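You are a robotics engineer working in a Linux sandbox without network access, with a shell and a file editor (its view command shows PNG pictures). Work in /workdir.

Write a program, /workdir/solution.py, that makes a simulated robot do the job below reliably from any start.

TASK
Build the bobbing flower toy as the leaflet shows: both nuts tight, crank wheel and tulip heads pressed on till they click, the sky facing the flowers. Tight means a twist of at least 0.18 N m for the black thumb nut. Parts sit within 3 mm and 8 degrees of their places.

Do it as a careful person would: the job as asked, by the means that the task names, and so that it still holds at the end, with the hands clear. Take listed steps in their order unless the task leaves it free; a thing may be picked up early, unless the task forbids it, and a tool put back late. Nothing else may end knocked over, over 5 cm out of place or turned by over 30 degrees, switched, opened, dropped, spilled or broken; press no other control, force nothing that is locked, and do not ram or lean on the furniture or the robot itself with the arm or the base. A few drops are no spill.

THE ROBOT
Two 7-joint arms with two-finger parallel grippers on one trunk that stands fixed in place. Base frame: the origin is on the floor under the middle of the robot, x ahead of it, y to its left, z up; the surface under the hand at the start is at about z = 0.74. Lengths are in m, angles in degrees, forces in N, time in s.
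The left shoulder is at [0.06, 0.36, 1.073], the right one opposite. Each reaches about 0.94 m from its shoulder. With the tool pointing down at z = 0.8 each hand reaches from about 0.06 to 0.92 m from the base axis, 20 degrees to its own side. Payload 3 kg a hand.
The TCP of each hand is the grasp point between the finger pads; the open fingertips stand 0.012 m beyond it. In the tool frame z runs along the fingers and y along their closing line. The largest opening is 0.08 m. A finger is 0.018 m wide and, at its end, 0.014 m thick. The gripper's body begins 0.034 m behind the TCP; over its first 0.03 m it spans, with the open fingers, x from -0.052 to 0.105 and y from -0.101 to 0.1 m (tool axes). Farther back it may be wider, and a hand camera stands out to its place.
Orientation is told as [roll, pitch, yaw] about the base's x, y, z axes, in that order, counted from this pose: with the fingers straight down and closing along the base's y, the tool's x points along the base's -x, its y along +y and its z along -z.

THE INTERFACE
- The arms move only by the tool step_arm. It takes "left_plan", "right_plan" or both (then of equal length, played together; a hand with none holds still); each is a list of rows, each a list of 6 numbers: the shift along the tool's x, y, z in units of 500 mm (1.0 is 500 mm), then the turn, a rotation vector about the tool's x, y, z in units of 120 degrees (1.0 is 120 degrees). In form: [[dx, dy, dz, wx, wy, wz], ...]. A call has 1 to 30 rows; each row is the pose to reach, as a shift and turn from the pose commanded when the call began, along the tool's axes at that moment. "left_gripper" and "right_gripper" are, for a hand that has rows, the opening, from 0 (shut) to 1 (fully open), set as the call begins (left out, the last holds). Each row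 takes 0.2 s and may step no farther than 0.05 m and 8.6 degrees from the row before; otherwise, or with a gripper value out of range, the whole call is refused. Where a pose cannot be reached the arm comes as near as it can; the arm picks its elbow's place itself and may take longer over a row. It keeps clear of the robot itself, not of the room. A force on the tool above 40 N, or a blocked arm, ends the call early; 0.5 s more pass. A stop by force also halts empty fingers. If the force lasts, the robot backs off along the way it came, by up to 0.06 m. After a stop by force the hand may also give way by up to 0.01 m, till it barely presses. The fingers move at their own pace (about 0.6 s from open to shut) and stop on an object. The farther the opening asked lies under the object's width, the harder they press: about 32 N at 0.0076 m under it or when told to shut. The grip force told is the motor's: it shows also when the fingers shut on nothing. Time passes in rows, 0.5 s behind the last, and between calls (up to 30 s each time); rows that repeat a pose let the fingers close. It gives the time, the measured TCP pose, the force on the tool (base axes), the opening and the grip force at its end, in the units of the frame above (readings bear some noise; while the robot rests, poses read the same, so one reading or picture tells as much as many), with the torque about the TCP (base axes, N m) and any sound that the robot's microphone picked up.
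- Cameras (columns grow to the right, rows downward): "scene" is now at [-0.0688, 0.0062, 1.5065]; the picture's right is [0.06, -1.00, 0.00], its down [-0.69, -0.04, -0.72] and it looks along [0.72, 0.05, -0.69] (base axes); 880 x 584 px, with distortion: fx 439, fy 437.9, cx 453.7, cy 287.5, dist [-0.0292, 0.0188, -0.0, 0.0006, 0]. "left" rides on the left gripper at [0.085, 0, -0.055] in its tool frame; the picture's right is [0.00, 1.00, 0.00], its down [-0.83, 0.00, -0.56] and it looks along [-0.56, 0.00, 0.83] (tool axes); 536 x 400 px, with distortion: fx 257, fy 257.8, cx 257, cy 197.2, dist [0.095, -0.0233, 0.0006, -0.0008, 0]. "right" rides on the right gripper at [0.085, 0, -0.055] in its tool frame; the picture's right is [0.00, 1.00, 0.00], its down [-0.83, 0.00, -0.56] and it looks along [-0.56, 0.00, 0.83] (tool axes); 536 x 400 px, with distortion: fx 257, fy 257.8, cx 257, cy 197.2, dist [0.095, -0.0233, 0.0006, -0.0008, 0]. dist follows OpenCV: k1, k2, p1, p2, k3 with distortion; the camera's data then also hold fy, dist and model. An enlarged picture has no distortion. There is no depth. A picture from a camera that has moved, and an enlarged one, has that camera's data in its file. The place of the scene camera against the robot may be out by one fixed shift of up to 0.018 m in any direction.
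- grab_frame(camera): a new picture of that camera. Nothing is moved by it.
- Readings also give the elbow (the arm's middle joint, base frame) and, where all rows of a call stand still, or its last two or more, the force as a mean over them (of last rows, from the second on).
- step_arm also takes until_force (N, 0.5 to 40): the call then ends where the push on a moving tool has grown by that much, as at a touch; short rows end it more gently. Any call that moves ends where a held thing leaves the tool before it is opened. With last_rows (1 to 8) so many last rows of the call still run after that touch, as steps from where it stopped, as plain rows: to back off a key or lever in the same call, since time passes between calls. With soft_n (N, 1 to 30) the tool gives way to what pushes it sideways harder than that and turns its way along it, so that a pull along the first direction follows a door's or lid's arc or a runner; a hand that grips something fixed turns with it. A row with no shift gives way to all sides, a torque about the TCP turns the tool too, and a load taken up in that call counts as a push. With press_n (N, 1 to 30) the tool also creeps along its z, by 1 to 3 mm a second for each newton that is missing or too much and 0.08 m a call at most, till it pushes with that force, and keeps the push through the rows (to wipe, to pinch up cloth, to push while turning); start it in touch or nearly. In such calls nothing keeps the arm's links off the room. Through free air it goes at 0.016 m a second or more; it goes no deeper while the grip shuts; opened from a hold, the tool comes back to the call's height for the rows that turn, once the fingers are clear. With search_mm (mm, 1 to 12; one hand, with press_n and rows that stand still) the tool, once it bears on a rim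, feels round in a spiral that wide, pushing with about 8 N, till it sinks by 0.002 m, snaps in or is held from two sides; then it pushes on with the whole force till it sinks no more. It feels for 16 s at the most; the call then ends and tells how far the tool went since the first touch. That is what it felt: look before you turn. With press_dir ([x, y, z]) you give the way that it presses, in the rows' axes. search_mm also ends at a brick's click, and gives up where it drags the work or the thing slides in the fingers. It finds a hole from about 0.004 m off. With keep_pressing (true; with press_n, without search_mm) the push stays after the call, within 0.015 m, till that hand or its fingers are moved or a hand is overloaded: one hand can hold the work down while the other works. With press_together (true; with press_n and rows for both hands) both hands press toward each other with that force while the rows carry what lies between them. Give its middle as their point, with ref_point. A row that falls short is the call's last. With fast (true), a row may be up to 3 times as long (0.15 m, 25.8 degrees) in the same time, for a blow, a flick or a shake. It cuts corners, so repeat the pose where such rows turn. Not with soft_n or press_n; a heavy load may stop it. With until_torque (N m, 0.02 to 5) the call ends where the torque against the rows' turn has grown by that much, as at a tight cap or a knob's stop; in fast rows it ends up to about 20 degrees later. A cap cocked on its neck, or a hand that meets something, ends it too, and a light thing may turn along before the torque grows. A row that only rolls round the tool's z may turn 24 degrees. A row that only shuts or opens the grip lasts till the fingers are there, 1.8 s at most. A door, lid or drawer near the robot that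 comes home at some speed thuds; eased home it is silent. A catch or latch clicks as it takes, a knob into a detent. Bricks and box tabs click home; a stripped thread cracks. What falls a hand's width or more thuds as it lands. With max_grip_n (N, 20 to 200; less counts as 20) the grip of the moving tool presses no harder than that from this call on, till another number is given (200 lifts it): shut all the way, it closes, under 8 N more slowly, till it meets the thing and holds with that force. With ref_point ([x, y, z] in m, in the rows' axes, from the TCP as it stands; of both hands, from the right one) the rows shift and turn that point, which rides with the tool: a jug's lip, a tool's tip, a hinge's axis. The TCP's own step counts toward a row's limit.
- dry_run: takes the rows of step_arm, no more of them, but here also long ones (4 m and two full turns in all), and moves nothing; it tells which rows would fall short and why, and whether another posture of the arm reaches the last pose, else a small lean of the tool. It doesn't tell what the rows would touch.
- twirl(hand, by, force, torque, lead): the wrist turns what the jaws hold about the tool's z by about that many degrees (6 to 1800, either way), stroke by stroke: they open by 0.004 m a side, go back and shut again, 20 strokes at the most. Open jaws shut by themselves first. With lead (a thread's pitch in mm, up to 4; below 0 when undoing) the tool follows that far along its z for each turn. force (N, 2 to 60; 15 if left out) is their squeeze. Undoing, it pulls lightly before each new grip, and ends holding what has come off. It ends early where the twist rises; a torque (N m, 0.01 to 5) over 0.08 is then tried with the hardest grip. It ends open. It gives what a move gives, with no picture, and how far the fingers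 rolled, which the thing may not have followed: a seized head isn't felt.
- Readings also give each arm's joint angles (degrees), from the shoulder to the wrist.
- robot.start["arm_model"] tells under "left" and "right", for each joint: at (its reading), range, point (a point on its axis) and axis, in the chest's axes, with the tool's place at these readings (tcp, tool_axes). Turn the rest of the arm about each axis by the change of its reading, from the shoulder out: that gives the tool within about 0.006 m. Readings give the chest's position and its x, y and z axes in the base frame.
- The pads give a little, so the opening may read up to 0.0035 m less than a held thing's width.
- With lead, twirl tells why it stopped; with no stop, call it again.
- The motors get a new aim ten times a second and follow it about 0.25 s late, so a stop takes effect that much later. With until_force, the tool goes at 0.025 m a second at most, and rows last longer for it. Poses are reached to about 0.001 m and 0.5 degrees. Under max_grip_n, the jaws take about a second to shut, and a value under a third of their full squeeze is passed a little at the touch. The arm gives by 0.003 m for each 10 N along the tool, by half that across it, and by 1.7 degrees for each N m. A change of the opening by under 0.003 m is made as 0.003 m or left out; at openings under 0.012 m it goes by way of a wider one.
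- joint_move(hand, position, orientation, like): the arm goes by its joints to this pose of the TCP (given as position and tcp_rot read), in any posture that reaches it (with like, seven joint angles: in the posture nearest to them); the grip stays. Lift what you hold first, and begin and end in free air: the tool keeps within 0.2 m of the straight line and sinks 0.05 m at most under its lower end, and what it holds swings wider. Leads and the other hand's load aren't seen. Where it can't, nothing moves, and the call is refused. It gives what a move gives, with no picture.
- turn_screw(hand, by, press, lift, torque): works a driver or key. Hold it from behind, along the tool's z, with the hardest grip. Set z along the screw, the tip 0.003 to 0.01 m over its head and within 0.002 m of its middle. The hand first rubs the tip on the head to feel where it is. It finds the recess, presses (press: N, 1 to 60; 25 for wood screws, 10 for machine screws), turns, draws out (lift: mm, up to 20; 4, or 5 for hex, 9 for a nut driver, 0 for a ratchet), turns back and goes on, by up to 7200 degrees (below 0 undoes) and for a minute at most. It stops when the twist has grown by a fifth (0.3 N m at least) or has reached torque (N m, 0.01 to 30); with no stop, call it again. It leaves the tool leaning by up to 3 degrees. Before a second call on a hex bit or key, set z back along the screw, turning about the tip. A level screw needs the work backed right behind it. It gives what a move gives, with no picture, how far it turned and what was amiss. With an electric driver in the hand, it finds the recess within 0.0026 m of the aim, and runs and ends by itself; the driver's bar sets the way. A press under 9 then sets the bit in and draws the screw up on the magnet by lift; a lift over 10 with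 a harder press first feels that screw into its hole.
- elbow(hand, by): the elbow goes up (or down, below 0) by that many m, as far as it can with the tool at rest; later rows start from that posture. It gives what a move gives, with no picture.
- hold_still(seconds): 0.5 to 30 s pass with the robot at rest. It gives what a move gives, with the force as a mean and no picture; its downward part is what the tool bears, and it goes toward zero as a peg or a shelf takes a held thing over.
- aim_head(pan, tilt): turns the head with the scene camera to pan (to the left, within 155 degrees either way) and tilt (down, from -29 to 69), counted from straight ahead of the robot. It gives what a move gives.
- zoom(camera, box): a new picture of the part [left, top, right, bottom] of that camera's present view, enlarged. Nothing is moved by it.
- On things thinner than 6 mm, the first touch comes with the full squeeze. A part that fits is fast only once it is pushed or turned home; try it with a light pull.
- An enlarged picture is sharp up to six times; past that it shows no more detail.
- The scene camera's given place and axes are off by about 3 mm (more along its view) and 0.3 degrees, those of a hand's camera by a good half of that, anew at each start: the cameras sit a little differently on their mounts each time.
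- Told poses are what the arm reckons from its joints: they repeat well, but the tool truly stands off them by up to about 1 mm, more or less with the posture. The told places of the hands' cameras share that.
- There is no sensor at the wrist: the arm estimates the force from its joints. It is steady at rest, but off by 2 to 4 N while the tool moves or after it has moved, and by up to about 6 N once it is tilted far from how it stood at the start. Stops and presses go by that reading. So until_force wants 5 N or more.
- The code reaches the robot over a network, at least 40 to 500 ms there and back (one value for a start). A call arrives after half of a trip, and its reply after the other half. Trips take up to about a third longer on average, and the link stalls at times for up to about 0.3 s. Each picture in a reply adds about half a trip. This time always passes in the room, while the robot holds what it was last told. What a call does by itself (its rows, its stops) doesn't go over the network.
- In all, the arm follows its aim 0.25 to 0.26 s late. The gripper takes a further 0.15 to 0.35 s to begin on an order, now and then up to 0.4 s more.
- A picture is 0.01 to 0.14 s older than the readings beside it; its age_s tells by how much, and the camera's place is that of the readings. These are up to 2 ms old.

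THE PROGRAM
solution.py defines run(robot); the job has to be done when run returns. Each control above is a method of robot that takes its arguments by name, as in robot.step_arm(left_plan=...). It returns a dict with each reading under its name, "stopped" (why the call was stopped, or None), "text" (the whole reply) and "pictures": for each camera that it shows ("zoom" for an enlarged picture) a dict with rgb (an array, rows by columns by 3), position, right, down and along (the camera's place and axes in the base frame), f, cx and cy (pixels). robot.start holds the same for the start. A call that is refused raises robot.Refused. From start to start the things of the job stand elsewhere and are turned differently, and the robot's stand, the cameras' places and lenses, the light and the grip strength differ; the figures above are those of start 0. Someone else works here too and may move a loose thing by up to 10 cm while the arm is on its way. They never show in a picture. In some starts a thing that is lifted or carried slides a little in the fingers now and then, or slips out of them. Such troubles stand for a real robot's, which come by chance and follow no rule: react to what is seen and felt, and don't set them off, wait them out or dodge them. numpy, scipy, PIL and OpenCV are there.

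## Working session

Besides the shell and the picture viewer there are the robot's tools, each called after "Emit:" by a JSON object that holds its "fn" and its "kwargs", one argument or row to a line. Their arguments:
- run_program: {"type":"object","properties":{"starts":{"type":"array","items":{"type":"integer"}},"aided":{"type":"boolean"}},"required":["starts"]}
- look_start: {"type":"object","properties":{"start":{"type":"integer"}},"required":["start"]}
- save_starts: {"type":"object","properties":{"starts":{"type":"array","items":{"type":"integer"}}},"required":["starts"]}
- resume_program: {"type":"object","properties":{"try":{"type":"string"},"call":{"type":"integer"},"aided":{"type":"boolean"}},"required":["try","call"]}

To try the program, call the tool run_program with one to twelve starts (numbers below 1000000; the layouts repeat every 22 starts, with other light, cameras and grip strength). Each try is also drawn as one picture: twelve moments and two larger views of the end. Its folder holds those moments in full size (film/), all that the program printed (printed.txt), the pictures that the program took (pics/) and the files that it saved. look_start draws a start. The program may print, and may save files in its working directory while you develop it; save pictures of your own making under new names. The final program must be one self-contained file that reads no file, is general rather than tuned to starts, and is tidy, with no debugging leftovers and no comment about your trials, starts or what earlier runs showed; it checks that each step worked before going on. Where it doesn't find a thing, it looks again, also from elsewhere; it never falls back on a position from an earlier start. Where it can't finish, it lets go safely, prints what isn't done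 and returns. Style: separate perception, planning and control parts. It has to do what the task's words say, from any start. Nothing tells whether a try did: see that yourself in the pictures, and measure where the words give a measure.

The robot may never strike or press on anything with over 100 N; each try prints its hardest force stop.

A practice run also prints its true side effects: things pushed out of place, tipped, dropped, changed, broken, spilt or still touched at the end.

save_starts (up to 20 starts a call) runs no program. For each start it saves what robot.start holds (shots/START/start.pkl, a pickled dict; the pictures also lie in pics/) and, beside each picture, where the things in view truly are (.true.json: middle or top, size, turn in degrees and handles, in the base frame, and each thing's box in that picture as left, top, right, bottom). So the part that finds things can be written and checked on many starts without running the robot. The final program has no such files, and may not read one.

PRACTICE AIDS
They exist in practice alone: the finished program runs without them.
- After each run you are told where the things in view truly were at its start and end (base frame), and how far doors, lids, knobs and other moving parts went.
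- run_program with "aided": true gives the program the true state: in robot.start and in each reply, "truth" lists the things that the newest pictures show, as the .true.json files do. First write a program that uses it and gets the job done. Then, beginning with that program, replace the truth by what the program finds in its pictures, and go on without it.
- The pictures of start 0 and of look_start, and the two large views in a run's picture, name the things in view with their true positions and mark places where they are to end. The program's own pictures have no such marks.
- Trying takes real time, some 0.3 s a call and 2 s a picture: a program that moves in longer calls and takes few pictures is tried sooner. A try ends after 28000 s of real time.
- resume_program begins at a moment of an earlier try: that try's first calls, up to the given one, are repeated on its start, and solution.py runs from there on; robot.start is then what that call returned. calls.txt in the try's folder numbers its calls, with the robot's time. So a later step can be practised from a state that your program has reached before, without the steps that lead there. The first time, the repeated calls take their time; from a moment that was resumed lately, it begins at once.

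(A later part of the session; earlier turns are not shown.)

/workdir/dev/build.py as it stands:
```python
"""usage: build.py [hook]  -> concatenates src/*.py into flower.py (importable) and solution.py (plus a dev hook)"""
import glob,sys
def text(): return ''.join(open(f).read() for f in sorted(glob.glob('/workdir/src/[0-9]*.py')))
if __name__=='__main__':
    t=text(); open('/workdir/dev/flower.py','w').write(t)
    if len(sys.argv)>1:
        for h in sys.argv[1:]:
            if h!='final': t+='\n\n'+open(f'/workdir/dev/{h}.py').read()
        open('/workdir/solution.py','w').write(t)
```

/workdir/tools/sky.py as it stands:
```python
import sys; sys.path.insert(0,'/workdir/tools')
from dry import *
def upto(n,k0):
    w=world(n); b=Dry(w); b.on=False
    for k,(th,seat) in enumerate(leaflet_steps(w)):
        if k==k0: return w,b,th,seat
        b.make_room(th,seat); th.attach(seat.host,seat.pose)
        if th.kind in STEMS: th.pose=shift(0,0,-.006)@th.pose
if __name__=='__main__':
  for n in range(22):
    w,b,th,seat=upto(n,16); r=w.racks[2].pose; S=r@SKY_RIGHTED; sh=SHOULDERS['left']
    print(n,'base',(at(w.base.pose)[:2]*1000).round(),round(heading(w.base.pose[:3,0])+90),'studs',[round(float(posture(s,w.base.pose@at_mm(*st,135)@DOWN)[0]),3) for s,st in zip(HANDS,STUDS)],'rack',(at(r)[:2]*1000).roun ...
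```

```bash
cd /workdir && sed -n 331,600p src/70_job.py; cat src/80_steps.py
```

```text
class Seat:
    """A part's place: its pose on its host, the way out of it and how deep the part goes in (mm).

    mouth:  where the two first meet, in the part's frame.
    spin:   if the part may be turned anyhow about its x axis, the step in which that is tried.
    sinks:  how much farther the part may go in by itself.
    bites:  how far out the part stands when it begins to need screwing or pressing.
    drops:  from how high the part may be let fall where the hand can't take it all the way.
    pause:  how far in front of the seat the part waits to be measured.
    watch:  how far above the mouth, and how far around, the cameras watch it."""

    def __init__(self, host, local, depth, mouth=((0, 0, 0),), way=Z, spin=360, square=False, sinks=0, bites=0, drops=(0,),
                 pause=8, watch=(0, 48)):
        self.host, self.local, self.local_way, self.spin, self.square = host, local, way, spin, square
        self.depth, self.mouth, self.sinks, self.bites, self.drops, self.pause, self.watch = (
            np.array(size) * MM for size in (depth, mouth, sinks, bites, drops, pause, watch))

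    @property
    def pose(self):
        return self.host.pose @ self.local

    @property
    def way(self):
        return self.pose[:3, :3] @ self.local_way

    @property
    def entrance(self):
        return apply(self.pose, self.mouth) + self.way * self.depth

    @property
    def scope(self):
        return self.entrance.mean(axis=0) + self.way * self.watch[0], self.watch[1]

    def stations(self):
        return [Station(shift(self.way * drop) @ self.pose @ T, self.way, self.depth - drop + self.pause,
                        drop / self.depth * 2, self.square, drop) for T in spins(X, self.spin) for drop in self.drops]

    def nearest(self, thing):
        """The seated pose that comes nearest to how the thing stands."""
        pose = thing.kind.like(self.pose, thing.pose)
        return pose @ turn(X, heading((pose[:3, :3].T @ thing.pose[:3, 1])[1:]) * (self.spin < 360))

    def misfit(self, thing):
        """How far the thing stands out of the seat, beside it (m) and askew (degrees)."""
        seated = self.nearest(thing)
        off = thing.middle - apply(seated, thing.shape.middle)
        out = off @ self.way
        return max(out, min(0, out + self.sinks)), norm(off - out * self.way), norm(turn_vector(inverse(seated) @ thing.pose))

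    def holds(self, thing):
        out, beside, askew = self.misfit(thing)
        return out < 0.003 and beside < 0.004 and askew < 7


class Builder(Handler):
    """Puts the toy together."""

    def measure(self, arm, thing, seat, eyes):
        """Measures a held thing and its seat together, in the pictures of two cameras."""
        world, host = self.world, seat.host
        (centre, radius), fingers = seat.scope, ball(at(arm.pose), 0.015)
        points = np.vstack([*[ball(point, 0.03) for point in seat.entrance], ball(centre, radius - 0.018), fingers])
        views = [self.rig.look(name, points, 0.0003 if name == arm.side else 0.0025) for name in eyes]
        if not track_held(world, thing, arm.pose, views):
            raise Mishap(f"the {thing.kind.name} can't be made out in the fingers")
        if host is world.base:
            track(world, host, views, spread=TOY_PLAY, far=0.015)
        else:
            track_stem(world, host, views)
        part = Guess(thing.shape, thing.pose, arm.pose, HELD)
        place = fit_with_host(world, thing, part, host, seat.entrance.mean(axis=0), views, 0.0015)
        if not trusted(place):
            raise Mishap(f"the {host.kind.name} isn't where it was")
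        thing.pose, host.pose = part.pose, place.pose

    def line_up(self, arm, thing, seat, eyes):
        """Brings a held thing just in front of its seat. Gives the tool pose at which it will be home."""
        for _ in range(3):
            self.measure(arm, thing, seat, eyes)
            if self.has_slid(thing, arm.engaged):
                raise Mishap(f"the {thing.kind.name} has slid in the fingers")
            home = seat.nearest(thing) @ inverse(thing.local)
            hover = shift(seat.way * (seat.depth + HOVER)) @ home
            change = inverse(arm.pose) @ hover
            aside = norm(np.cross(at(hover) - at(arm.pose), seat.way))
            arm.line(hover, 0.004, until_force=8)
            if aside < 0.0035 and norm(turn_vector(change)) < 3:
                break
        return home

    def insert(self, arm, thing, seat, home):
        """Puts a held thing into its seat, as far as the hand can go; on a rim, the hand feels for the hole."""
        short = arm.engaged.station.short + seat.bites

        def lacking():
            return (at(arm.pose) - at(home)) @ seat.way - short

        clicks = self.rig.clicks
        arm.line(shift(seat.way * (short - 0.001)) @ home, 0.0015, until_force=7)
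        if lacking() > 0.003 and arm.engaged.station.short < 0.008:
            arm.press(-seat.way, 9, search_mm=3)
        if lacking() > 0.003 and self.rig.clicks == clicks:
            raise Mishap(f"the {thing.kind.name} doesn't go in")

    def release(self, arm, seat):
        """From here on the load counts as a part of the toy, so the hand won't draw it out again."""
        if arm.load:
            arm.load.attach(seat.host)
            arm.load = None

    def click_on(self, arm, thing, seat, clicks):
        """Presses a part on, no harder than it takes to hear one click more than so many."""
        for force in (12, 17, 22, 26, 30, 30):
            if self.rig.clicks == clicks:
                arm.press(-seat.way, force, rows=8)
        arm.press(-seat.way, 1, rows=8)
        self.release(arm, seat)
        if self.rig.clicks == clicks:
            raise Mishap(f"the {thing.kind.name} doesn't click")

    def screw(self, arm, seat):
        """Runs a nut down and tightens it; a weak grip may slip before the firmer twist is reached."""
        self.release(arm, seat)
        if not any(arm.twirl(1200, 0.12) for _ in range(4)):
            raise Mishap("the nut doesn't run down")
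        if not any(arm.twirl(120, torque) for torque in (0.27, 0.27, 0.27, 0.21)):
            raise Mishap("the nut doesn't get tight")

    def steady(self, arm):
        """Holds the toy by its deck."""
        base = self.world.base
        self.pinch(base, self.grips_on(base, handholds(self.world, base), base.pose, arm)[0])

    def check(self, thing, seat, eyes):
        """Looks whether a thing that was let go sits in its seat."""
        world = self.world
        stems = [part for part in world.moving_parts() if part.kind in STEMS]
        views = [self.rig.look(name, corners_of([thing, *stems], 0.02), 0.0015) for name in eyes]
        track(world, world.base, views, [thing], TOY_PLAY, 0.015)
        for stem in stems:
            track_stem(world, stem, views)
        if seat.bites and thing.kind is not NUT:
            return
        spun = spins(Z, 15)[:3] if thing.kind is NUT else spins(X, 360 if seat.spin == 360 else 30)
        poses = [shift(seat.way * out) @ thing.pose @ T for T in spun for out in (0, 0.006)]
        believed = thing.pose
        if not track_seated(world, thing, poses, views):
            thing.forget()
            raise Mishap(f"the {thing.kind.name} isn't in its place")
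        if not seat.holds(thing):
            raise Mishap(f"the {thing.kind.name} doesn't sit right")
        thing.pose = believed if thing in stems else seat.nearest(thing)

    def regrip(self, thing, seat):
        """Takes hold again of a part that is on the toy but not yet fast."""
        here = Station(thing.pose, seat.way, 0.003, square=seat.square)
        chain = plan_carries(thing.kind, here, [here], (), self.space(without=[thing]), 1)
        if not chain:
            raise Mishap(f"no hand can get hold of the {thing.kind.name}")
        return self.pinch(thing, chain[0][0])

    def install(self, thing, seat):
        """Puts a part in its seat, going on from wherever an earlier attempt has left it."""
        if not thing.known:
            self.locate(thing.root)
        out, beside, askew = seat.misfit(thing)
        begun = not isinstance(thing.parent, Arm) and out < seat.bites + 0.0025 and beside < 0.003 and askew < 7
        if begun:
            thing.attach(seat.host)
            if not seat.bites:
                return
        clicks = self.rig.clicks
        arm = self.regrip(thing, seat) if begun else self.bring(thing, seat.stations())
        eyes = self.eyes_on(arm, seat.scope, [thing, seat.host])
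        home = None if begun else self.line_up(arm, thing, seat, eyes)
        if thing.kind is CRANK:
            self.steady(arm.other)
        if not begun:
            self.insert(arm, thing, seat, home)
        if thing.kind is NUT:
            self.screw(arm, seat)
        elif seat.bites:
            self.click_on(arm, thing, seat, clicks)
        self.withdraw(arm, seat.host)
        if arm.other.engaged:
            self.withdraw(arm.other)
        thing.pose = seat.nearest(thing)
        self.check(thing, seat, eyes)
        self.park(arm.other)

    def straighten(self, leaf):
        """Turns a flower by its head till its leaves stand along the toy again; pressing the heads on spins them."""
        world, stem = self.world, leaf.parent
        for _ in range(3):
            self.park(*self.arms.values())
            views = [self.rig.look("scene", corners_of([stem], 0.04), 0.002)]
            if not (track_stem(world, stem, views) and track_leaf(world, leaf, views)):
                raise Mishap("the leaves can't be made out")
            askew = heading((inverse(world.base.pose) @ LEAF.like(leaf.pose, world.base.pose))[:3, 0])
            if abs(askew) < 4:
                return
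            height = at(next(part for part in world.group(stem) if part.kind in TULIPS).local)[2] / MM + 17
            self.slide(stem, stem.pose @ turn(Z, -askew), axial_holds(34, {height: 0}, [T[:3, 1] for T in spins(Z, 15)[:12]]), 0)

    def make_room(self, thing, seat):
        """Slides the toy and the racks to where the hands can reach what comes next."""
        world = self.world
        base, (cradle, _, sky_rack, _) = world.base, world.racks

        def slide(root, chooser, *arguments):
            self.slide(root, chooser(*arguments, self.space(without=world.group(root))), handholds(world, root))

        if thing.kind is NUT:
            slide(cradle, giving_way, cradle, cradle.home)
        if thing.kind is NUT or (thing.kind is WALL and len(world.group(base)) > 1):
            slide(base, building_site, base.pose)
        if thing.kind is FENCE:
            slide(sky_rack, swung_in, sky_rack, base.pose, world.group_shape(base).cloud)
        if thing.kind in (TOADSTOOL, FENCE, SKY):
            slide(base, finishing_site, "right" if thing.kind is TOADSTOOL else "left", thing.kind, first_station(thing).pose,
                  seat.local, base.pose, world.group_shape(base).cloud)

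    def prepare(self):
        """Calibrates the cameras and finds the things on the table."""
        for arm in self.arms.values():
            self.calibrate_hand(arm)
        self.calibrate_head()
        self.survey()
        for root in self.world.racks:
            if not root.known:
                self.locate(root)

    def persist(self, step, *arguments, tries=8):
        """Tries a step till it has worked, and tells whether it has."""
        for _ in range(tries):
            try:
                if self.upset:
                    self.recover()
                step(*arguments)
                return True
            except Mishap as mishap:
                self.upset = True
                print(f"Trouble: {mishap}.")
        return False

    def put_away(self):
        """Lays down what the hands still hold, and takes them clear."""
        for arm in self.arms.values():
            if arm.load:
                self.lay_down(arm)
        self.park(*self.arms.values())

    def build(self):
        """Builds the toy, and tells which parts aren't in place."""
        left = list(leaflet_steps(self.world))
        going = self.persist(self.prepare, tries=3)
        while going and left:
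            thing, seat = left[0]
            if thing.kind is TOADSTOOL:
                for leaf in self.world.of_kind(LEAF):
                    self.persist(self.straighten, leaf, tries=2)
            self.persist(self.make_room, thing, seat, tries=3)
            going = self.persist(self.install, thing, seat)
            left = left[going:]
        self.persist(self.put_away, tries=3)
        return [thing.kind.name for thing, _ in left]


def handholds(world, root):
    """Where the toy or a rack can be pinched, as it now stands, to slide it or to steady it."""
    riders = world.group(root, [root])
    if root is world.base and world.of_kind(DECK)[0] in riders:
        return [((x, 0, z), Y, 55.7, abs(x) / 200) for x in (-118, -105, -60, 0, 60, 105, 118) for z in (98, 102)]
    if root is world.base:
        return [((wall.local[0, 3] / MM, 0, z), Y, 55.2, (z - 60) / 33) for wall in riders if wall.kind is WALL
                for z in (60, 70, 80)]
    cradle, wall_rack, sky_rack, stem_rack = world.racks
    if root is cradle:
        return [((x, -12, 34), X, 10, 0) for x in (-82, 82)]
    if root is sky_rack:
        return [(apply(fence.local, point * MM) / MM, *rest) for fence in riders if fence.kind is FENCE
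                for point, *rest in (picket_hold(-1, slant, 31) for slant in (27, 33))]
    return [((x, 0, 26), Y, 49.6, abs(x) / 100) for x in (-80, -46, 0, 46, 80) if root is stem_rack]


def leaflet_steps(world):
    """The parts in the leaflet's order, each with its seat. In the toy's frame x runs to the right and y away."""
    base = world.base
    (camshaft,), (deck,), (crank,), (toadstool,), (fence,), (sky,) = map(
        world.of_kind, (CAMSHAFT, DECK, CRANK, TOADSTOOL, FENCE, SKY))
    stems, tulips = ([world.of_kind(kind)[0] for kind in kinds] for kinds in (STEMS, TULIPS))
    for wall, x in zip(world.of_kind(WALL), (-115, 115)):
        yield wall, Seat(base, at_mm(x, 0, 6), 14, [(0, -20, 0), (0, 20, 0)])
    yield camshaft, Seat(base, at_mm(0, 0, 60), 38, [(-115, 0, -5), (115, 0, -5)], spin=15)
    yield deck, Seat(base, at_mm(0, 0, 92), 25, [(*stud, 0) for stud in STUDS])
    for nut, stud in zip(world.of_kind(NUT), STUDS):
        yield nut, Seat(base, at_mm(*stud, 104), 13, square=True, bites=6.3)
    yield crank, Seat(base, at_mm(125, 0, 60), 15.5, way=X, spin=45, bites=3)
    for k in (2, 0, 1):
        yield stems[k], Seat(base, at_mm(52 * (k - 1), 0, 81), 37, sinks=12)
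    for k, leaf in zip((2, 0, 1), world.of_kind(LEAF)):
        yield leaf, Seat(stems[k], at_mm(0, 0, STEM_LENGTHS[k] - 44), 44, drops=(0, 10, 20, 28))
    for k in (2, 0, 1):
        yield tulips[k], Seat(stems[k], at_mm(0, 0, STEM_LENGTHS[k] - 11), 11, bites=5.5)
    yield toadstool, Seat(base, at_mm(-85, -48, 6), 14, drops=(0, 5), pause=20)
    yield fence, Seat(base, at_mm(30, -50, 6), 14, [(-30, 0, 0), (30, 0, 0)], drops=(0, 5))
    yield sky, Seat(base, SKY_SLOT, 14, [(-45, 0, 0), (45, 0, 0)], drops=(0, 5), pause=30, watch=(100, 140))


def run(robot):
    undone = Builder(robot).build()
    print(f"Not done: {', '.join(undone)}." if undone else "The toy is built.")
```

```bash
cd /workdir && cat src/25_things.py src/60_control.py; cat tools/fallen.py
```

```text
class Kind:
    """A sort of part.

    rests:  the ways it can lie on a table, each with the turn (degrees) after which it looks the same again.
            It may be put down in the first few of them, which steady counts.
    twins:  the motions that bring it onto itself.
    holds:  where two fingers can take it, twins aside: (point in mm, closing line, width in mm, cost) and, if
            the fingers can come from one side only, the way they point."""

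    def __init__(self, name, shape, rests, twins=(np.eye(4),), holds=(), steady=1):
        self.name, self.shape, self.twins, self.holds, self.steady = name, shape, np.array(twins), holds, steady
        self.rests = [(self.on_table(T), period) for T, period in rests]
        self.is_round = len(twins) >= 24

    def on_table(self, T):
        points, middle = apply(T, self.shape.quads.reshape(-1, 3)), apply(T, self.shape.middle)
        return shift(-middle[0], -middle[1], TABLE - points[:, 2].min()) @ T

    def like(self, pose, other):
        """The twin of a pose that comes nearest to another pose."""
        twin = max(pose @ self.twins, key=lambda T: np.trace(T[:3, :3].T @ other[:3, :3]))
        return twin @ turn(Z, heading(twin[:3, :3].T @ other[:3, 0]) * self.is_round)


def spins(axis, step):
    return [turn(axis, angle) for angle in range(0, 360, step)]


def axial_holds(width, costs, lines=(Y,)):
    """Holds across a thing's z axis, from the cost of each height."""
    return [((0, 0, z), line, width, cost) for z, cost in costs.items() for line in lines]


def picket_hold(end, slant, lean):
    """A hold across the corners of an end picket: one fingertip reaches into the gap beside it, as far as it goes."""
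    (sin, cos), (flat, steep) = ((np.sin(a), np.cos(a)) for a in np.radians([slant, lean]))
    ahead, overlap = np.array([-end * sin, cos, 0]), 8 * sin - 0.6
    corner = (60 * end, 0, 43.5 - overlap * steep / flat) + ahead * (6 * sin - 3 * cos + overlap)
    way = ahead * flat - Z * steep
    return (corner - 12 * way - 9 * (ahead * steep + Z * flat), np.array([cos, end * sin, 0]), 12 * cos + 6 * sin,
            abs(60 - lean) / 15 + (33 - slant) / 6, way)


def stem_kind(name, length):
    return Kind(name, stem_shape(length), [(turn(Y, 90 + 190 / (length - 45)), 360), (turn(Y, 85.7), 360)], spins(Z, 15),
                axial_holds(7.7, {length - 10: 0.5, length - 18: 0.1, length - 27: 0}))


def tulip_kind(name, paint):
    return Kind(name, tulip_shape(paint), [(STANDING, 72), (turn(X, 180), 72), (turn(Y, 75), 360), (turn(Y, 105), 360)],
                spins(Z, 15), axial_holds(34, {15: 0, 18: 0.3}))


STANDING = np.eye(4)
BASE = Kind("base", base_shape(), [(STANDING, 360)])
LEAFLET = Kind("leaflet", leaflet_shape(), [(STANDING, 360)])
WALL = Kind("wall", wall_shape(), [(STANDING, 180), (turn(Y, 90), 360), (turn(X, 90), 360)], spins(Z, 180),
            axial_holds(55.2, {58: 0, 66: 0.2, 74: 0.6, 40: 0.5})
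            + [((0, 18, z), X, 12, cost) for z, cost in ((60, 0.5), (68, 0.7), (75, 1))])
CAMSHAFT = Kind("camshaft", camshaft_shape(), [(turn(X, angle), 360) for angle in range(0, 360, 60)],
                holds=[((x, 0, 0), T[:3, 1], 10, 0) for x in (-26, 26) for T in spins(X, 15)[:12]])
DECK = Kind("deck", deck_shape(), [(STANDING, 180), (turn(X, 90), 360)], spins(Z, 180),
            [((x, 0, z), Y, 55.7, x / 40 + z / 10 - 1) for x in (0, 20) for z in (10, 12, 14, 16, 17.5)])
NUT = Kind("nut", nut_shape(), [(STANDING, 45), (turn(X, 90) @ turn(Z, 22.5), 180)],
           [T @ flip for T in spins(Z, 15) for flip in (STANDING, turn_about((0, 0, 8 * MM), turn(X, 180)))],
           axial_holds(26.5, {8: 0, 12: 0, 16: 0.1}))
CRANK = Kind("crank wheel", crank_shape(),
             [(turn(X, angle), 360) for angle in (0, 90, 180, 270)] + [(turn(Y, -90), 360), (turn(Y, 60), 360)],
             holds=[(apply(T, (x, 0, z)), T[:3, 1], 48, abs(z) / 10 + abs(x - 9) / 10)
                    for T in spins(X, 45)[:4] for x in (9, 13.5) for z in (-4, 0, 4)], steady=5)
LEAF = Kind("leaf pair", leaf_shape(), [(STANDING, 180), (turn(X, 180), 180), (turn(X, 90), 360)], spins(Z, 180),
            axial_holds(17.8, {8: 0, 14: 0.1}) + axial_holds(17.8, {17.5: 0.6}, [T[:3, 1] for T in spins(Z, 15)[:12]]))
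TOADSTOOL = Kind("toadstool", toadstool_shape(), [(turn(Y, 69), 360), (turn(Y, 150), 360), (STANDING, 1)], spins(Z, 15),
                 [((0, 0, 34), Y, 34, 0, apply(turn(Y, lean), -Z)) for lean in steps(0, 150, 7.5)])
FENCE = Kind("fence", fence_shape(), [(turn(X, 90), 360), (STANDING, 180)], spins(Z, 180),
             [picket_hold(end, slant, lean) for end in SIDES for slant in (27, 33) for lean in (60, 52, 45)], steady=0)
SKY = Kind("sky", sky_shape(), [(turn(X, 90), 360), (turn(X, -90), 360)],
           holds=[(apply(turn(Y, at_arch), 96 * Z) + 98 * Z, Y, 6, abs(at_arch) / 18, apply(turn(Y, at_arch + lean), -Z))
                  for at_arch in steps(-60, 60, 7.5) for lean in steps(-40, 40, 5)], steady=0)
STEM_LENGTHS = (122, 146, 100)
STEMS = [stem_kind(f"{name} stem", length) for name, length in zip(("medium", "long", "short"), STEM_LENGTHS)]
TULIPS = [tulip_kind("red tulip", RED), tulip_kind("yellow tulip", YELLOW), tulip_kind("purple tulip", PURPLE)]

SKY_SLOT = at_mm(0, 52, 6)
FENCE_IN_RACK, SKY_RIGHTED = at_mm(0, -27.3, 8), at_mm(0, 28.8, 8) @ turn(X, 2.5)

# The holders that the kit comes in, and what stands where in them.
RACKS = [
    (Kind("cradle", cradle_shape(), [(STANDING, 360)]), [(CAMSHAFT, at_mm(0, 0, 32.8))]),
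    (Kind("wall rack", block_shape(170, 76, 22), [(STANDING, 360)]),
     [(WALL, at_mm(-59, 0, 8)), (WALL, at_mm(-1, 0, 8)), (CRANK, at_mm(43.3, 0, 32))]),
    (Kind("sky rack", block_shape(200, 99.5, 22), [(STANDING, 360)]),
     [(FENCE, FENCE_IN_RACK), (SKY, at_mm(0, 28, 8) @ turn(X, -3.8))]),
    (Kind("stem rack", block_shape(190, 49.6, 34), [(STANDING, 360)]),
     [(TOADSTOOL, at_mm(-69, 0, 20)), (STEMS[1], at_mm(-23, 0, 8)), (STEMS[2], at_mm(23, 0, 8)),
      (STEMS[0], at_mm(69, 0, 8))]),
]
LOOSE = [DECK, *TULIPS, NUT, NUT, LEAF, LEAF, LEAF]
MOVING = [CAMSHAFT, CRANK, LEAF, *STEMS, *TULIPS]


class Thing:
    """One thing on the table. It rides on its parent: a rack, the toy, a hand or nothing."""

    def __init__(self, kind, local=None, parent=None):
        self.kind, self.shape, self.local, self.parent = kind, kind.shape, local, parent
        self.home = self.last_seen = self.settled = None

    @property
    def root(self):
        return self.parent.root if isinstance(self.parent, Thing) else self

    def rides_on(self, other):
        return self is other or (isinstance(self.parent, Thing) and self.parent.rides_on(other))

    @property
    def known(self):
        return self.root.local is not None

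    @property
    def pose(self):
        return self.local if self.parent is None else self.parent.pose @ self.local

    @pose.setter
    def pose(self, T):
        self.local = T if self.parent is None else inverse(self.parent.pose) @ T

    @property
    def middle(self):
        return apply(self.pose, self.shape.middle)

    def attach(self, parent, pose=None):
        pose = self.pose if pose is None else pose
        self.parent = parent
        self.pose = pose
        self.settled = self.local

    def forget(self):
        self.last_seen = self.middle if self.known else self.last_seen
        self.parent = self.local = None


# ======================================================================================================
# Control
# ======================================================================================================

class Mishap(Exception):
    """Something didn't go as planned; the step may be tried again."""


class Sensor:
    """What is known of one camera."""

    def __init__(self, picture):
        self.told = Camera(picture["position"], [picture["right"], picture["down"], picture["along"]], picture["f"],
                           (picture["cx"], picture["cy"]), np.shape(picture["rgb"])[1::-1])
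        self.error, self.palette = np.zeros(3), None


class Arm:
    """One arm with its gripper. A held thing is its load; while it works at close quarters, it is engaged in a grip."""

    STILL_ROWS = 3

    def __init__(self, rig, side):
        self.rig, self.side, self.load, self.load_width, self.engaged = rig, side, None, 0.0, None

    @property
    def pose(self):
        T = shift(self.rig.readings[self.side + "_position"])
        T[:3, :3] = Rotation.from_euler("xyz", self.rig.readings[self.side + "_tcp_rot"], degrees=True).as_matrix()
        return T @ DOWN

    @property
    def opening(self):
        return self.rig.readings[self.side + "_opening"]

    @property
    def force(self):
        return np.array(self.rig.readings[self.side + "_contact_force"])

    @property
    def joints(self):
        return np.array(self.rig.readings[self.side + "_joint angles"])

    @property
    def other(self):
        return self.rig.arms[HANDS[1 - HANDS.index(self.side)]]

    @property
    def holding(self):
        return self.side, inverse(self.load.local), self.load_width

    @property
    def fingers(self):
        return [(FINGER, self.pose @ T @ shift(0, self.opening / 2, 0)) for T in spins(Z, 180)]

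    @property
    def links(self):
        """All of the arm that can hide something from a camera."""
        ends = SHOULDERS[self.side], np.array(self.rig.readings[self.side + "_elbow"]), arm_rods(self.side, self.pose)[1][0]
        return [(HAND, self.pose), *self.fingers, *[(LIMB, shift(a) @ turn_onto(Z, b - a)) for a, b in zip(ends, ends[1:])]]

    def run(self, poses, opening=None, **options):
        """Runs through the poses. False if a touch that was asked for ended that early."""
        poses = list(poses)
        if opening is not None:
            options[self.side + "_gripper"] = float(np.clip(opening / WIDE_OPEN, 0, 1))
        while poses:
            back = inverse(self.pose)
            rows = [np.append(at(back @ T) / 0.5, turn_vector(back @ T) / 120) for T in poses[:30]]
            count = max(1, next((k for k, row in enumerate(rows) if max(norm(row[:3]), norm(row[3:])) > 1), len(rows)))
            reply = self.rig.call("step_arm", **{self.side + "_plan": np.array(rows[:count]).tolist()}, **options)
            stopped = reply["stopped"] or ""
            poses = poses[count:]
            options.pop(self.side + "_gripper", None)
            if self.load and ("left the tool" in stopped or self.opening < self.load_width / 2):
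                name = self.load.kind.name
                self.load.forget()
                self.load = None
                raise Mishap(f"the {name} slipped out of the fingers")
            if "passed its limit" in stopped or (stopped and not {"until_force", "search_mm"} & set(options)):
                raise Mishap(f"the {self.side} arm was stopped: {stopped}")
            if stopped:
                return False
        return True

    def line(self, goal, step=0.012, settle=True, **options):
        """Goes straight to a pose near by."""
        poses = glide(self.side, self.pose, goal, step, 5.0)
        return self.run(poses + poses[-1:] * (self.STILL_ROWS * settle), **options)

    def unwind(self, goal, joints):
        """Goes through free air to a pose, in the posture nearest to these joint angles; False if there is no way."""
        angles = Rotation.from_matrix((goal @ DOWN)[:3, :3]).as_euler("xyz", degrees=True)
        try:
            self.rig.call("joint_move", hand=self.side, position=at(goal).tolist(), orientation=angles.tolist(), like=joints)
        except Mishap:
            return False
        return True

    def raise_elbow(self):
        self.rig.call("elbow", hand=self.side, by=0.15)

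    def press(self, way, force, rows=5, **options):
        """Creeps along a way till the tool pushes with that force."""
        self.run([self.pose] * rows, press_n=force, press_dir=(way @ self.pose[:3, :3]).tolist(), **options)

    def twirl(self, by, torque):
        """Turns a nut stroke by stroke, and tells whether the twist has reached that torque."""
        stopped = self.rig.call("twirl", hand=self.side, by=by, torque=torque, lead=PITCH)["stopped"]
        if stopped and "twist" not in stopped:
            raise Mishap(f"the {self.side} arm was stopped: {stopped}")
        return bool(stopped)

    def set_opening(self, opening, **options):
        self.run([self.pose], opening, **options)

    def grip(self, width, **options):
        """Shuts the fingers, and tells whether they have met something of about that width."""
        self.set_opening(0, **options)
        return width * 0.8 - 0.003 < self.opening < width * 1.1 + 0.002


class Rig:
    """The robot: its arms and its cameras."""

    def __init__(self, robot):
        self.robot, self.readings, self.clicks = robot, robot.start, 0
        self.arms = {side: Arm(self, side) for side in HANDS}
        self.sensors = {name: Sensor(robot.start["pictures"][name]) for name in ("scene", *HANDS)}

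    def call(self, tool, **arguments):
        try:
            reply = getattr(self.robot, tool)(**arguments)
        except self.robot.Refused as refusal:
            raise Mishap(f"{tool} was refused: {refusal}") from None
        if "left_position" in reply:
            self.readings = reply
        self.clicks += any(sound in str(reply.get("heard")) for sound in ("snap", "click"))
        return reply

    def camera(self, name):
        camera, error = copy.copy(self.sensors[name].told), self.sensors[name].error
        if name in self.arms:
            T = self.arms[name].pose
            camera.origin, camera.axes = apply(T, EYE + error), EYE_AXES @ T[:3, :3].T
        else:
            camera.origin = camera.origin + error
        return camera

    def look(self, name, points, slack=0.0003):
        """An enlarged picture of these points."""
        camera = self.camera(name)
        picture = self.call("zoom", camera=name, box=camera.box_around(points))["pictures"]["zoom"]
        hands = [link for arm in self.arms.values() for link in arm.links]
        view = View(picture, name, camera, slack, hands, self.sensors[name].palette)
        if view.palette is None:
            pixels = view.project(grid(steps(0.53, 0.95, 0.015), steps(-0.55, 0.55, 0.015), [TABLE]))[0]
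            view.palette = self.sensors[name].palette = Palette(view.colours(pixels[view.shows(pixels)][None])[0])
        return view
"fallen.py steps samples: can a part that has fallen somewhere on its way be taken again?"
import sys; sys.path.insert(0,'/workdir/tools')
from sky import *
def sample(k,seed):
    rng=np.random.default_rng(seed*100+k)
    while True:
        n=int(rng.integers(22)); w,b,th,seat=upto(n,k)
        if th.known: break
    b.make_room(th,seat); a,c=th.middle,at(seat.pose); th.attach(None); pts=np.vstack(w.clouds([th])); tree=cKDTree(pts); low=cKDTree(pts[pts[:,2]<.8,:2])
    j=seed%len(th.kind.rests)
    while True:
        p=a+(c-a)*rng.uniform()+rng.normal(0,.04,3); T=shift(p[0],p[1],0)@turn(Z,rng.uniform(0,360))@th.kind.rests[j][0]; q=apply(T,th.shape.cloud)
        if p[0]>.52 and low.query(q[:,:2])[0].min()>.002: break
    th.pose=T; return n,j,w,b,th,seat,low.query(q[:,:2])[0].min()
if __name__=='__main__':
  for k in eval(sys.argv[1]):
    out=[]
    for seed in range(int(sys.argv[2])):
        n,j,w,b,th,seat,room=sample(k,seed); b.on=True; b.out=[]; t=time.time(); p=th.middle; m,_=b.carry_all(th,seat,False)
        out.append(f"{seed}:r{j} {m}{''.join(b.out)}"+(f" @{p[0]:.2f},{p[1]:.2f} room {room*1000:.0f}" if 'FAIL' in m else '')+(f' [{time.time()-t:.0f}s]' if time.time()-t>40 else ''))
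    print(th.kind.name,' | '.join(out),flush=True)
```

```bash
cd /workdir && python dev/build.py dbg full && cat dev/full.py dev/dbg.py && cat tools/brief.sh tools/log.sh && df -h /workdir | tail -1 && du -sh runs
```

```text
import traceback
_install=Builder.install
def install(s,thing,seat):
    _install(s,thing,seat); D.done=getattr(D,'done',0)+1; checkpoint(s,f'i{D.done}')
Builder.install=install
_print=print
def print(*a): LOG('PRINT',*a)
def run(robot):
    b=Builder(robot)
    try: left=b.build()
    except Exception: LOG(traceback.format_exc()); left=['CRASH']
    flush(); LOG('END',left); _print(left,D.n,'calls',round(time.time()-D.t0),'s real',b.rig.readings['time'],'s robot')
# ---------------- development hooks (not part of the final program)
import pickle,time,os,sys
np.set_printoptions(suppress=True,linewidth=170,precision=2)
class D: log=None; n=0; pic=0; t0=time.time(); b=None; draw=True; fits=[]
def LOG(*a):
    if D.log is None: D.log=open('log.txt','w')
    D.log.write(f'[{D.n} {time.time()-D.t0:.0f}s] '+' '.join(str(x) for x in a)+'\n'); D.log.flush()
def PS(T): return f"{np.round(at(T)*1000,1)} yaw {swing_and_yaw(T)[1]:.0f} lean {angle_between(T[:3,2],-Z):.0f}>{heading(T[:3,2]):.0f}"
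_call=Rig.call
def call(s,tool,**k):
    D.n+=1
    r=_call(s,tool,**k)
    if tool=='zoom': D.pic+=1; return r
    h=k.get('hand') or ('left' if 'left_plan' in k else 'right'); a=s.arms[h]
    LOG(' ',tool,h,len(k.get(h+'_plan',[])),{x:(round(y,3) if isinstance(y,float) else y) for x,y in k.items() if 'plan' not in x and x!='hand'},PS(a.pose),'F',a.force.round(1),'o',round(a.opening*1000,1),('J',a.joints.round().astype(int).tolist()) if len(k.get(h+'_plan',[0]*20))>14 and 'until_force' not in k else '',('STOP '+r['stopped'][:110]) if r.get('stopped') else '',('SOUND '+str(r['sound'])) if r.get('sound') else '')
    extra=[l for l in r['text'].split('\n') if not l.startswith(('left_','right_','time','chest','head ','left joints','right joints'))]
    if 'heard' in r['text'] and not hasattr(D,'keys'): D.keys=1; LOG('KEYS',[(x,r[x]) for x in r if 'heard' in x or 'sound' in x])
    if extra and (tool!='step_arm' or 'heard' in r['text'] or 'out of reach' in r['text']): LOG('     TEXT',' | '.join(extra)[:500])
    return r
Rig.call=call
_look=Rig.look
def look(s,name,points,slack=.0003):
    v=_look(s,name,points,slack); v.num=D.n; return v
Rig.look=look
_fit=fit
NAMES={id(k.shape):k.name for k in globals().values() if isinstance(k,Kind)}; NAMES.update({id(k.shape):k.name for k in STEMS+TULIPS})
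def fit(guesses,views,others=(),reach=.004):
    _fit(guesses,views,others,reach); r=guesses[0].camera_shifts
    LOG('    fit',[getattr(v,'num',0) for v in views],' | '.join(f"{NAMES.get(id(g.shape),'grp')} s{g.support:.2f} n{g.points} d{np.r_[g.change[:3]*1000,np.degrees(g.change[3:])].round(1)}" for g in guesses),{k:(x*1000).round(1).tolist() for k,x in r.items() if norm(x)>.0003})
    for v in views: v.last=getattr(v,'last',{}); v.last.update({id(g.shape):(g.shape,g.pose,v.origin+r[v.name],[(h.shape,h.pose) for h in guesses if h is not g]+list(others)) for g in guesses})
    for v in D.fits:
        if v not in views: draw(v)
    D.fits=list(views)
def draw(v):
    if not D.draw: return
    im=np.clip(v.rgb*1.25,0,255).astype('u1'); o0=v.origin
    for sh,T,d,others in list(v.last.values())[-3:]:
        v.origin=d; o=Outline(v,sh,T,others+v.hands,120); off,st=o.match(v,.001)
        for p,dd,s in zip(o.pixels,off,st):
            c=(0,255,0) if s>.4 and abs(dd)*np.median(o.depth)/v.focal<.0006 else (255,255,0) if s>.4 else (255,0,255)
            cv2.circle(im,(int(p[0]*16),int(p[1]*16)),14,c,-1,cv2.LINE_AA,4)
    v.origin=o0
    if v.axes[1]@Z>.2: im=np.ascontiguousarray(im[::-1,::-1])
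    cv2.putText(im,f'{v.num} {v.name}',(3,14),0,.5,(255,255,0)); os.makedirs('ov',exist_ok=True); cv2.imwrite(f'ov/{v.num:04d}.jpg',im[...,::-1])
def traced(cls,name,show=lambda s,a,r:''):
    f=getattr(cls,name)
    def g(s,*a,**k):
        LOG(name,*[x.kind.name if isinstance(x,Thing) else x.side for x in a if isinstance(x,(Thing,Arm))]); t=time.time()
        try: r=f(s,*a,**k)
        except Mishap as e: LOG('  !!',name,e); raise
        m=show(s,a,r)
        if m: LOG('  ->',name,m,f'{time.time()-t:.1f}s')
        return r
    setattr(cls,name,g)
def GS(g): return 'held' if g is None else f"{g.side} {PS(g.tool)} open {g.opening*1000:.0f} back {(g.back*1000).round(0)} cost {g.cost:.1f} in-part {(at(inverse(g.station.pose)@g.tool)*1000).round(0)}"
traced(Handler,'plan',lambda s,a,r:'\n      pick '+GS(r[0])+'\n      place '+GS(r[1]))
traced(Handler,'grips_on',lambda s,a,r:'\n      pick '+GS(r[0])+'\n      place '+GS(r[1]))
for n in 'take slide put_down survey calibrate_head withdraw recover carry locate give_room'.split(): traced(Handler,n)
traced(Handler,'eyes_on',lambda s,a,r:r)
for n in 'insert measure check click_on screw steady install straighten'.split(): traced(Builder,n)
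_misfit=Seat.misfit
def misfit(s,t):
    r=_misfit(s,t); LOG('  misfit',t.kind.name,f'out {r[0]*1000:.1f} beside {r[1]*1000:.1f} askew {r[2]:.1f}'); return r
Seat.misfit=misfit
def state_of(b):
    w=b.world; ix={id(t):i for i,t in enumerate(w.things)}
    return dict(n=D.n,things=[(t.local,None if t.parent is None else t.parent.side if isinstance(t.parent,Arm) else ix[id(t.parent)],{k:v for k,v in vars(t).items() if k not in('kind','shape','local','parent')}) for t in w.things],
        sensors={k:(vars(s.told),s.error,s.palette.cloth if s.palette else None) for k,s in b.rig.sensors.items()},widths={h:a.load_width for h,a in b.arms.items()},
        readings={k:v for k,v in b.rig.readings.items() if k not in('pictures','truth')},extra={k:v for k,v in vars(b).items() if isinstance(v,(int,float,str,np.ndarray))})
def checkpoint(b,tag):
    pickle.dump(state_of(b),open(f'cp_{tag}.pkl','wb')); LOG('=== checkpoint',tag,'call',D.n)
def restore(robot,path):
    S=pickle.load(open(path,'rb')) if isinstance(path,str) else path; st=robot.start
    class R: pass
    fake=R(); fake.start=dict(S['readings'],pictures={k:dict(position=v[0]['origin'],right=v[0]['axes'][0],down=v[0]['axes'][1],along=v[0]['axes'][2],f=v[0]['focal'],cx=v[0]['middle'][0],cy=v[0]['middle'][1],rgb=np.zeros((v[0]['size'][1],v[0]['size'][0],3))) for k,v in S['sensors'].items()})
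    b=Builder(fake); b.rig.robot=robot; D.n=S['n']; vars(b).update(S['extra'])
    if st and 'left_position' in st: b.rig.readings=st
    if st and 'zoom' in st.get('pictures',{}): D.pic=1
    for k,(_,e,c) in S['sensors'].items(): b.rig.sensors[k].error=e; b.rig.sensors[k].palette=Palette(np.array([c]))
    for t,(T,p,more) in zip(b.world.things,S['things']):
        t.local=T; t.parent=None if p is None else b.arms[p] if isinstance(p,str) else b.world.things[p]; vars(t).update(more)
        if t.settled is None: t.settled=T
        if isinstance(p,str): b.arms[p].load=t; b.arms[p].load_width=S['widths'][p]
    for r in b.world.racks:
        if r.home is None: r.home=r.pose
    return b
def flush():
    for v in D.fits: draw(v)

def recorded(name):
    f=getattr(Builder,name)
    def g(s,*a):
        ix={id(t):i for i,t in enumerate(s.world.things)}
        def enc(x): return ('thing',ix[id(x)]) if isinstance(x,Thing) else ('arm',x.side) if isinstance(x,Arm) else ('seat',dict(vars(x),host=ix[id(x.host)])) if isinstance(x,Seat) else ('raw',x)
        if D.record:
            with open('rec.pkl','ab') as fh: pickle.dump(dict(name=name,n=D.n,pic=D.pic,args=[enc(x) for x in a],state=state_of(s)),fh)
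        return f(s,*a)
    setattr(Builder,name,g)
D.record=True
for n in 'measure sight sight_load check look_over'.split():
    if hasattr(Builder,n): recorded(n)
#!/bin/bash
# brief.sh run from to : only the eventful lines
W=${W:-190} /workdir/tools/log.sh $1 ${2:-0} ${3:-99999} '^\[[0-9]* [0-9]*s\]   step_arm [a-z]* [0-9]* \{\}[^S]*$|fit \[[0-9, ]*\] [a-z ]* s(0\.[7-9]|1\.)[^|]*$|fit \[[0-9, ]*\] [a-z]* stem s[^|]*$|\] eyes_on|measure|approach|_gripper: [01]\.[0-9]*[1-9]|_gripper.: (1\.0|0\.[0-9]*[1-9])|until_force.: 8[^S]*$|\] plan |-> plan|withdraw|\] take|\] check|\] insert'
#!/bin/bash
# log.sh run from to [grep-v pattern]
f=$(ls -d /workdir/runs/*$1* | tail -1)/log.txt
awk -v a=${2:-0} -v b=${3:-99999} '/^\[/{n=substr($1,2)+0} n>=a && n<=b' $f | grep -v -E "${4:-^$}" | sed -e 's/step_arm //' -e "s/; the commanded.*//" -e 's/stopped in row [0-9]* ([a-z ]*): //' -e 's/the force on the tool changed by as much as was asked/touch/' -e "s/'//g" -e 's/  */ /g' -e 's/ [0-9]*s\]/]/' -e 's/press_dir: \[[^]]*\]//' | cut -c1-${W:-200}
/dev/vda        252G  3.4G   78G   5% /
1.9G	runs
```

```bash
cd /workdir && cp dev/flower.py /tmp/flower_bg.py; (OMP_NUM_THREADS=1 nohup nice -n 19 python tools/fallen.py "[7,8,13,16]" 8 > /tmp/fallen_b.txt 2>&1 &)
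```

```text
(no output)
```

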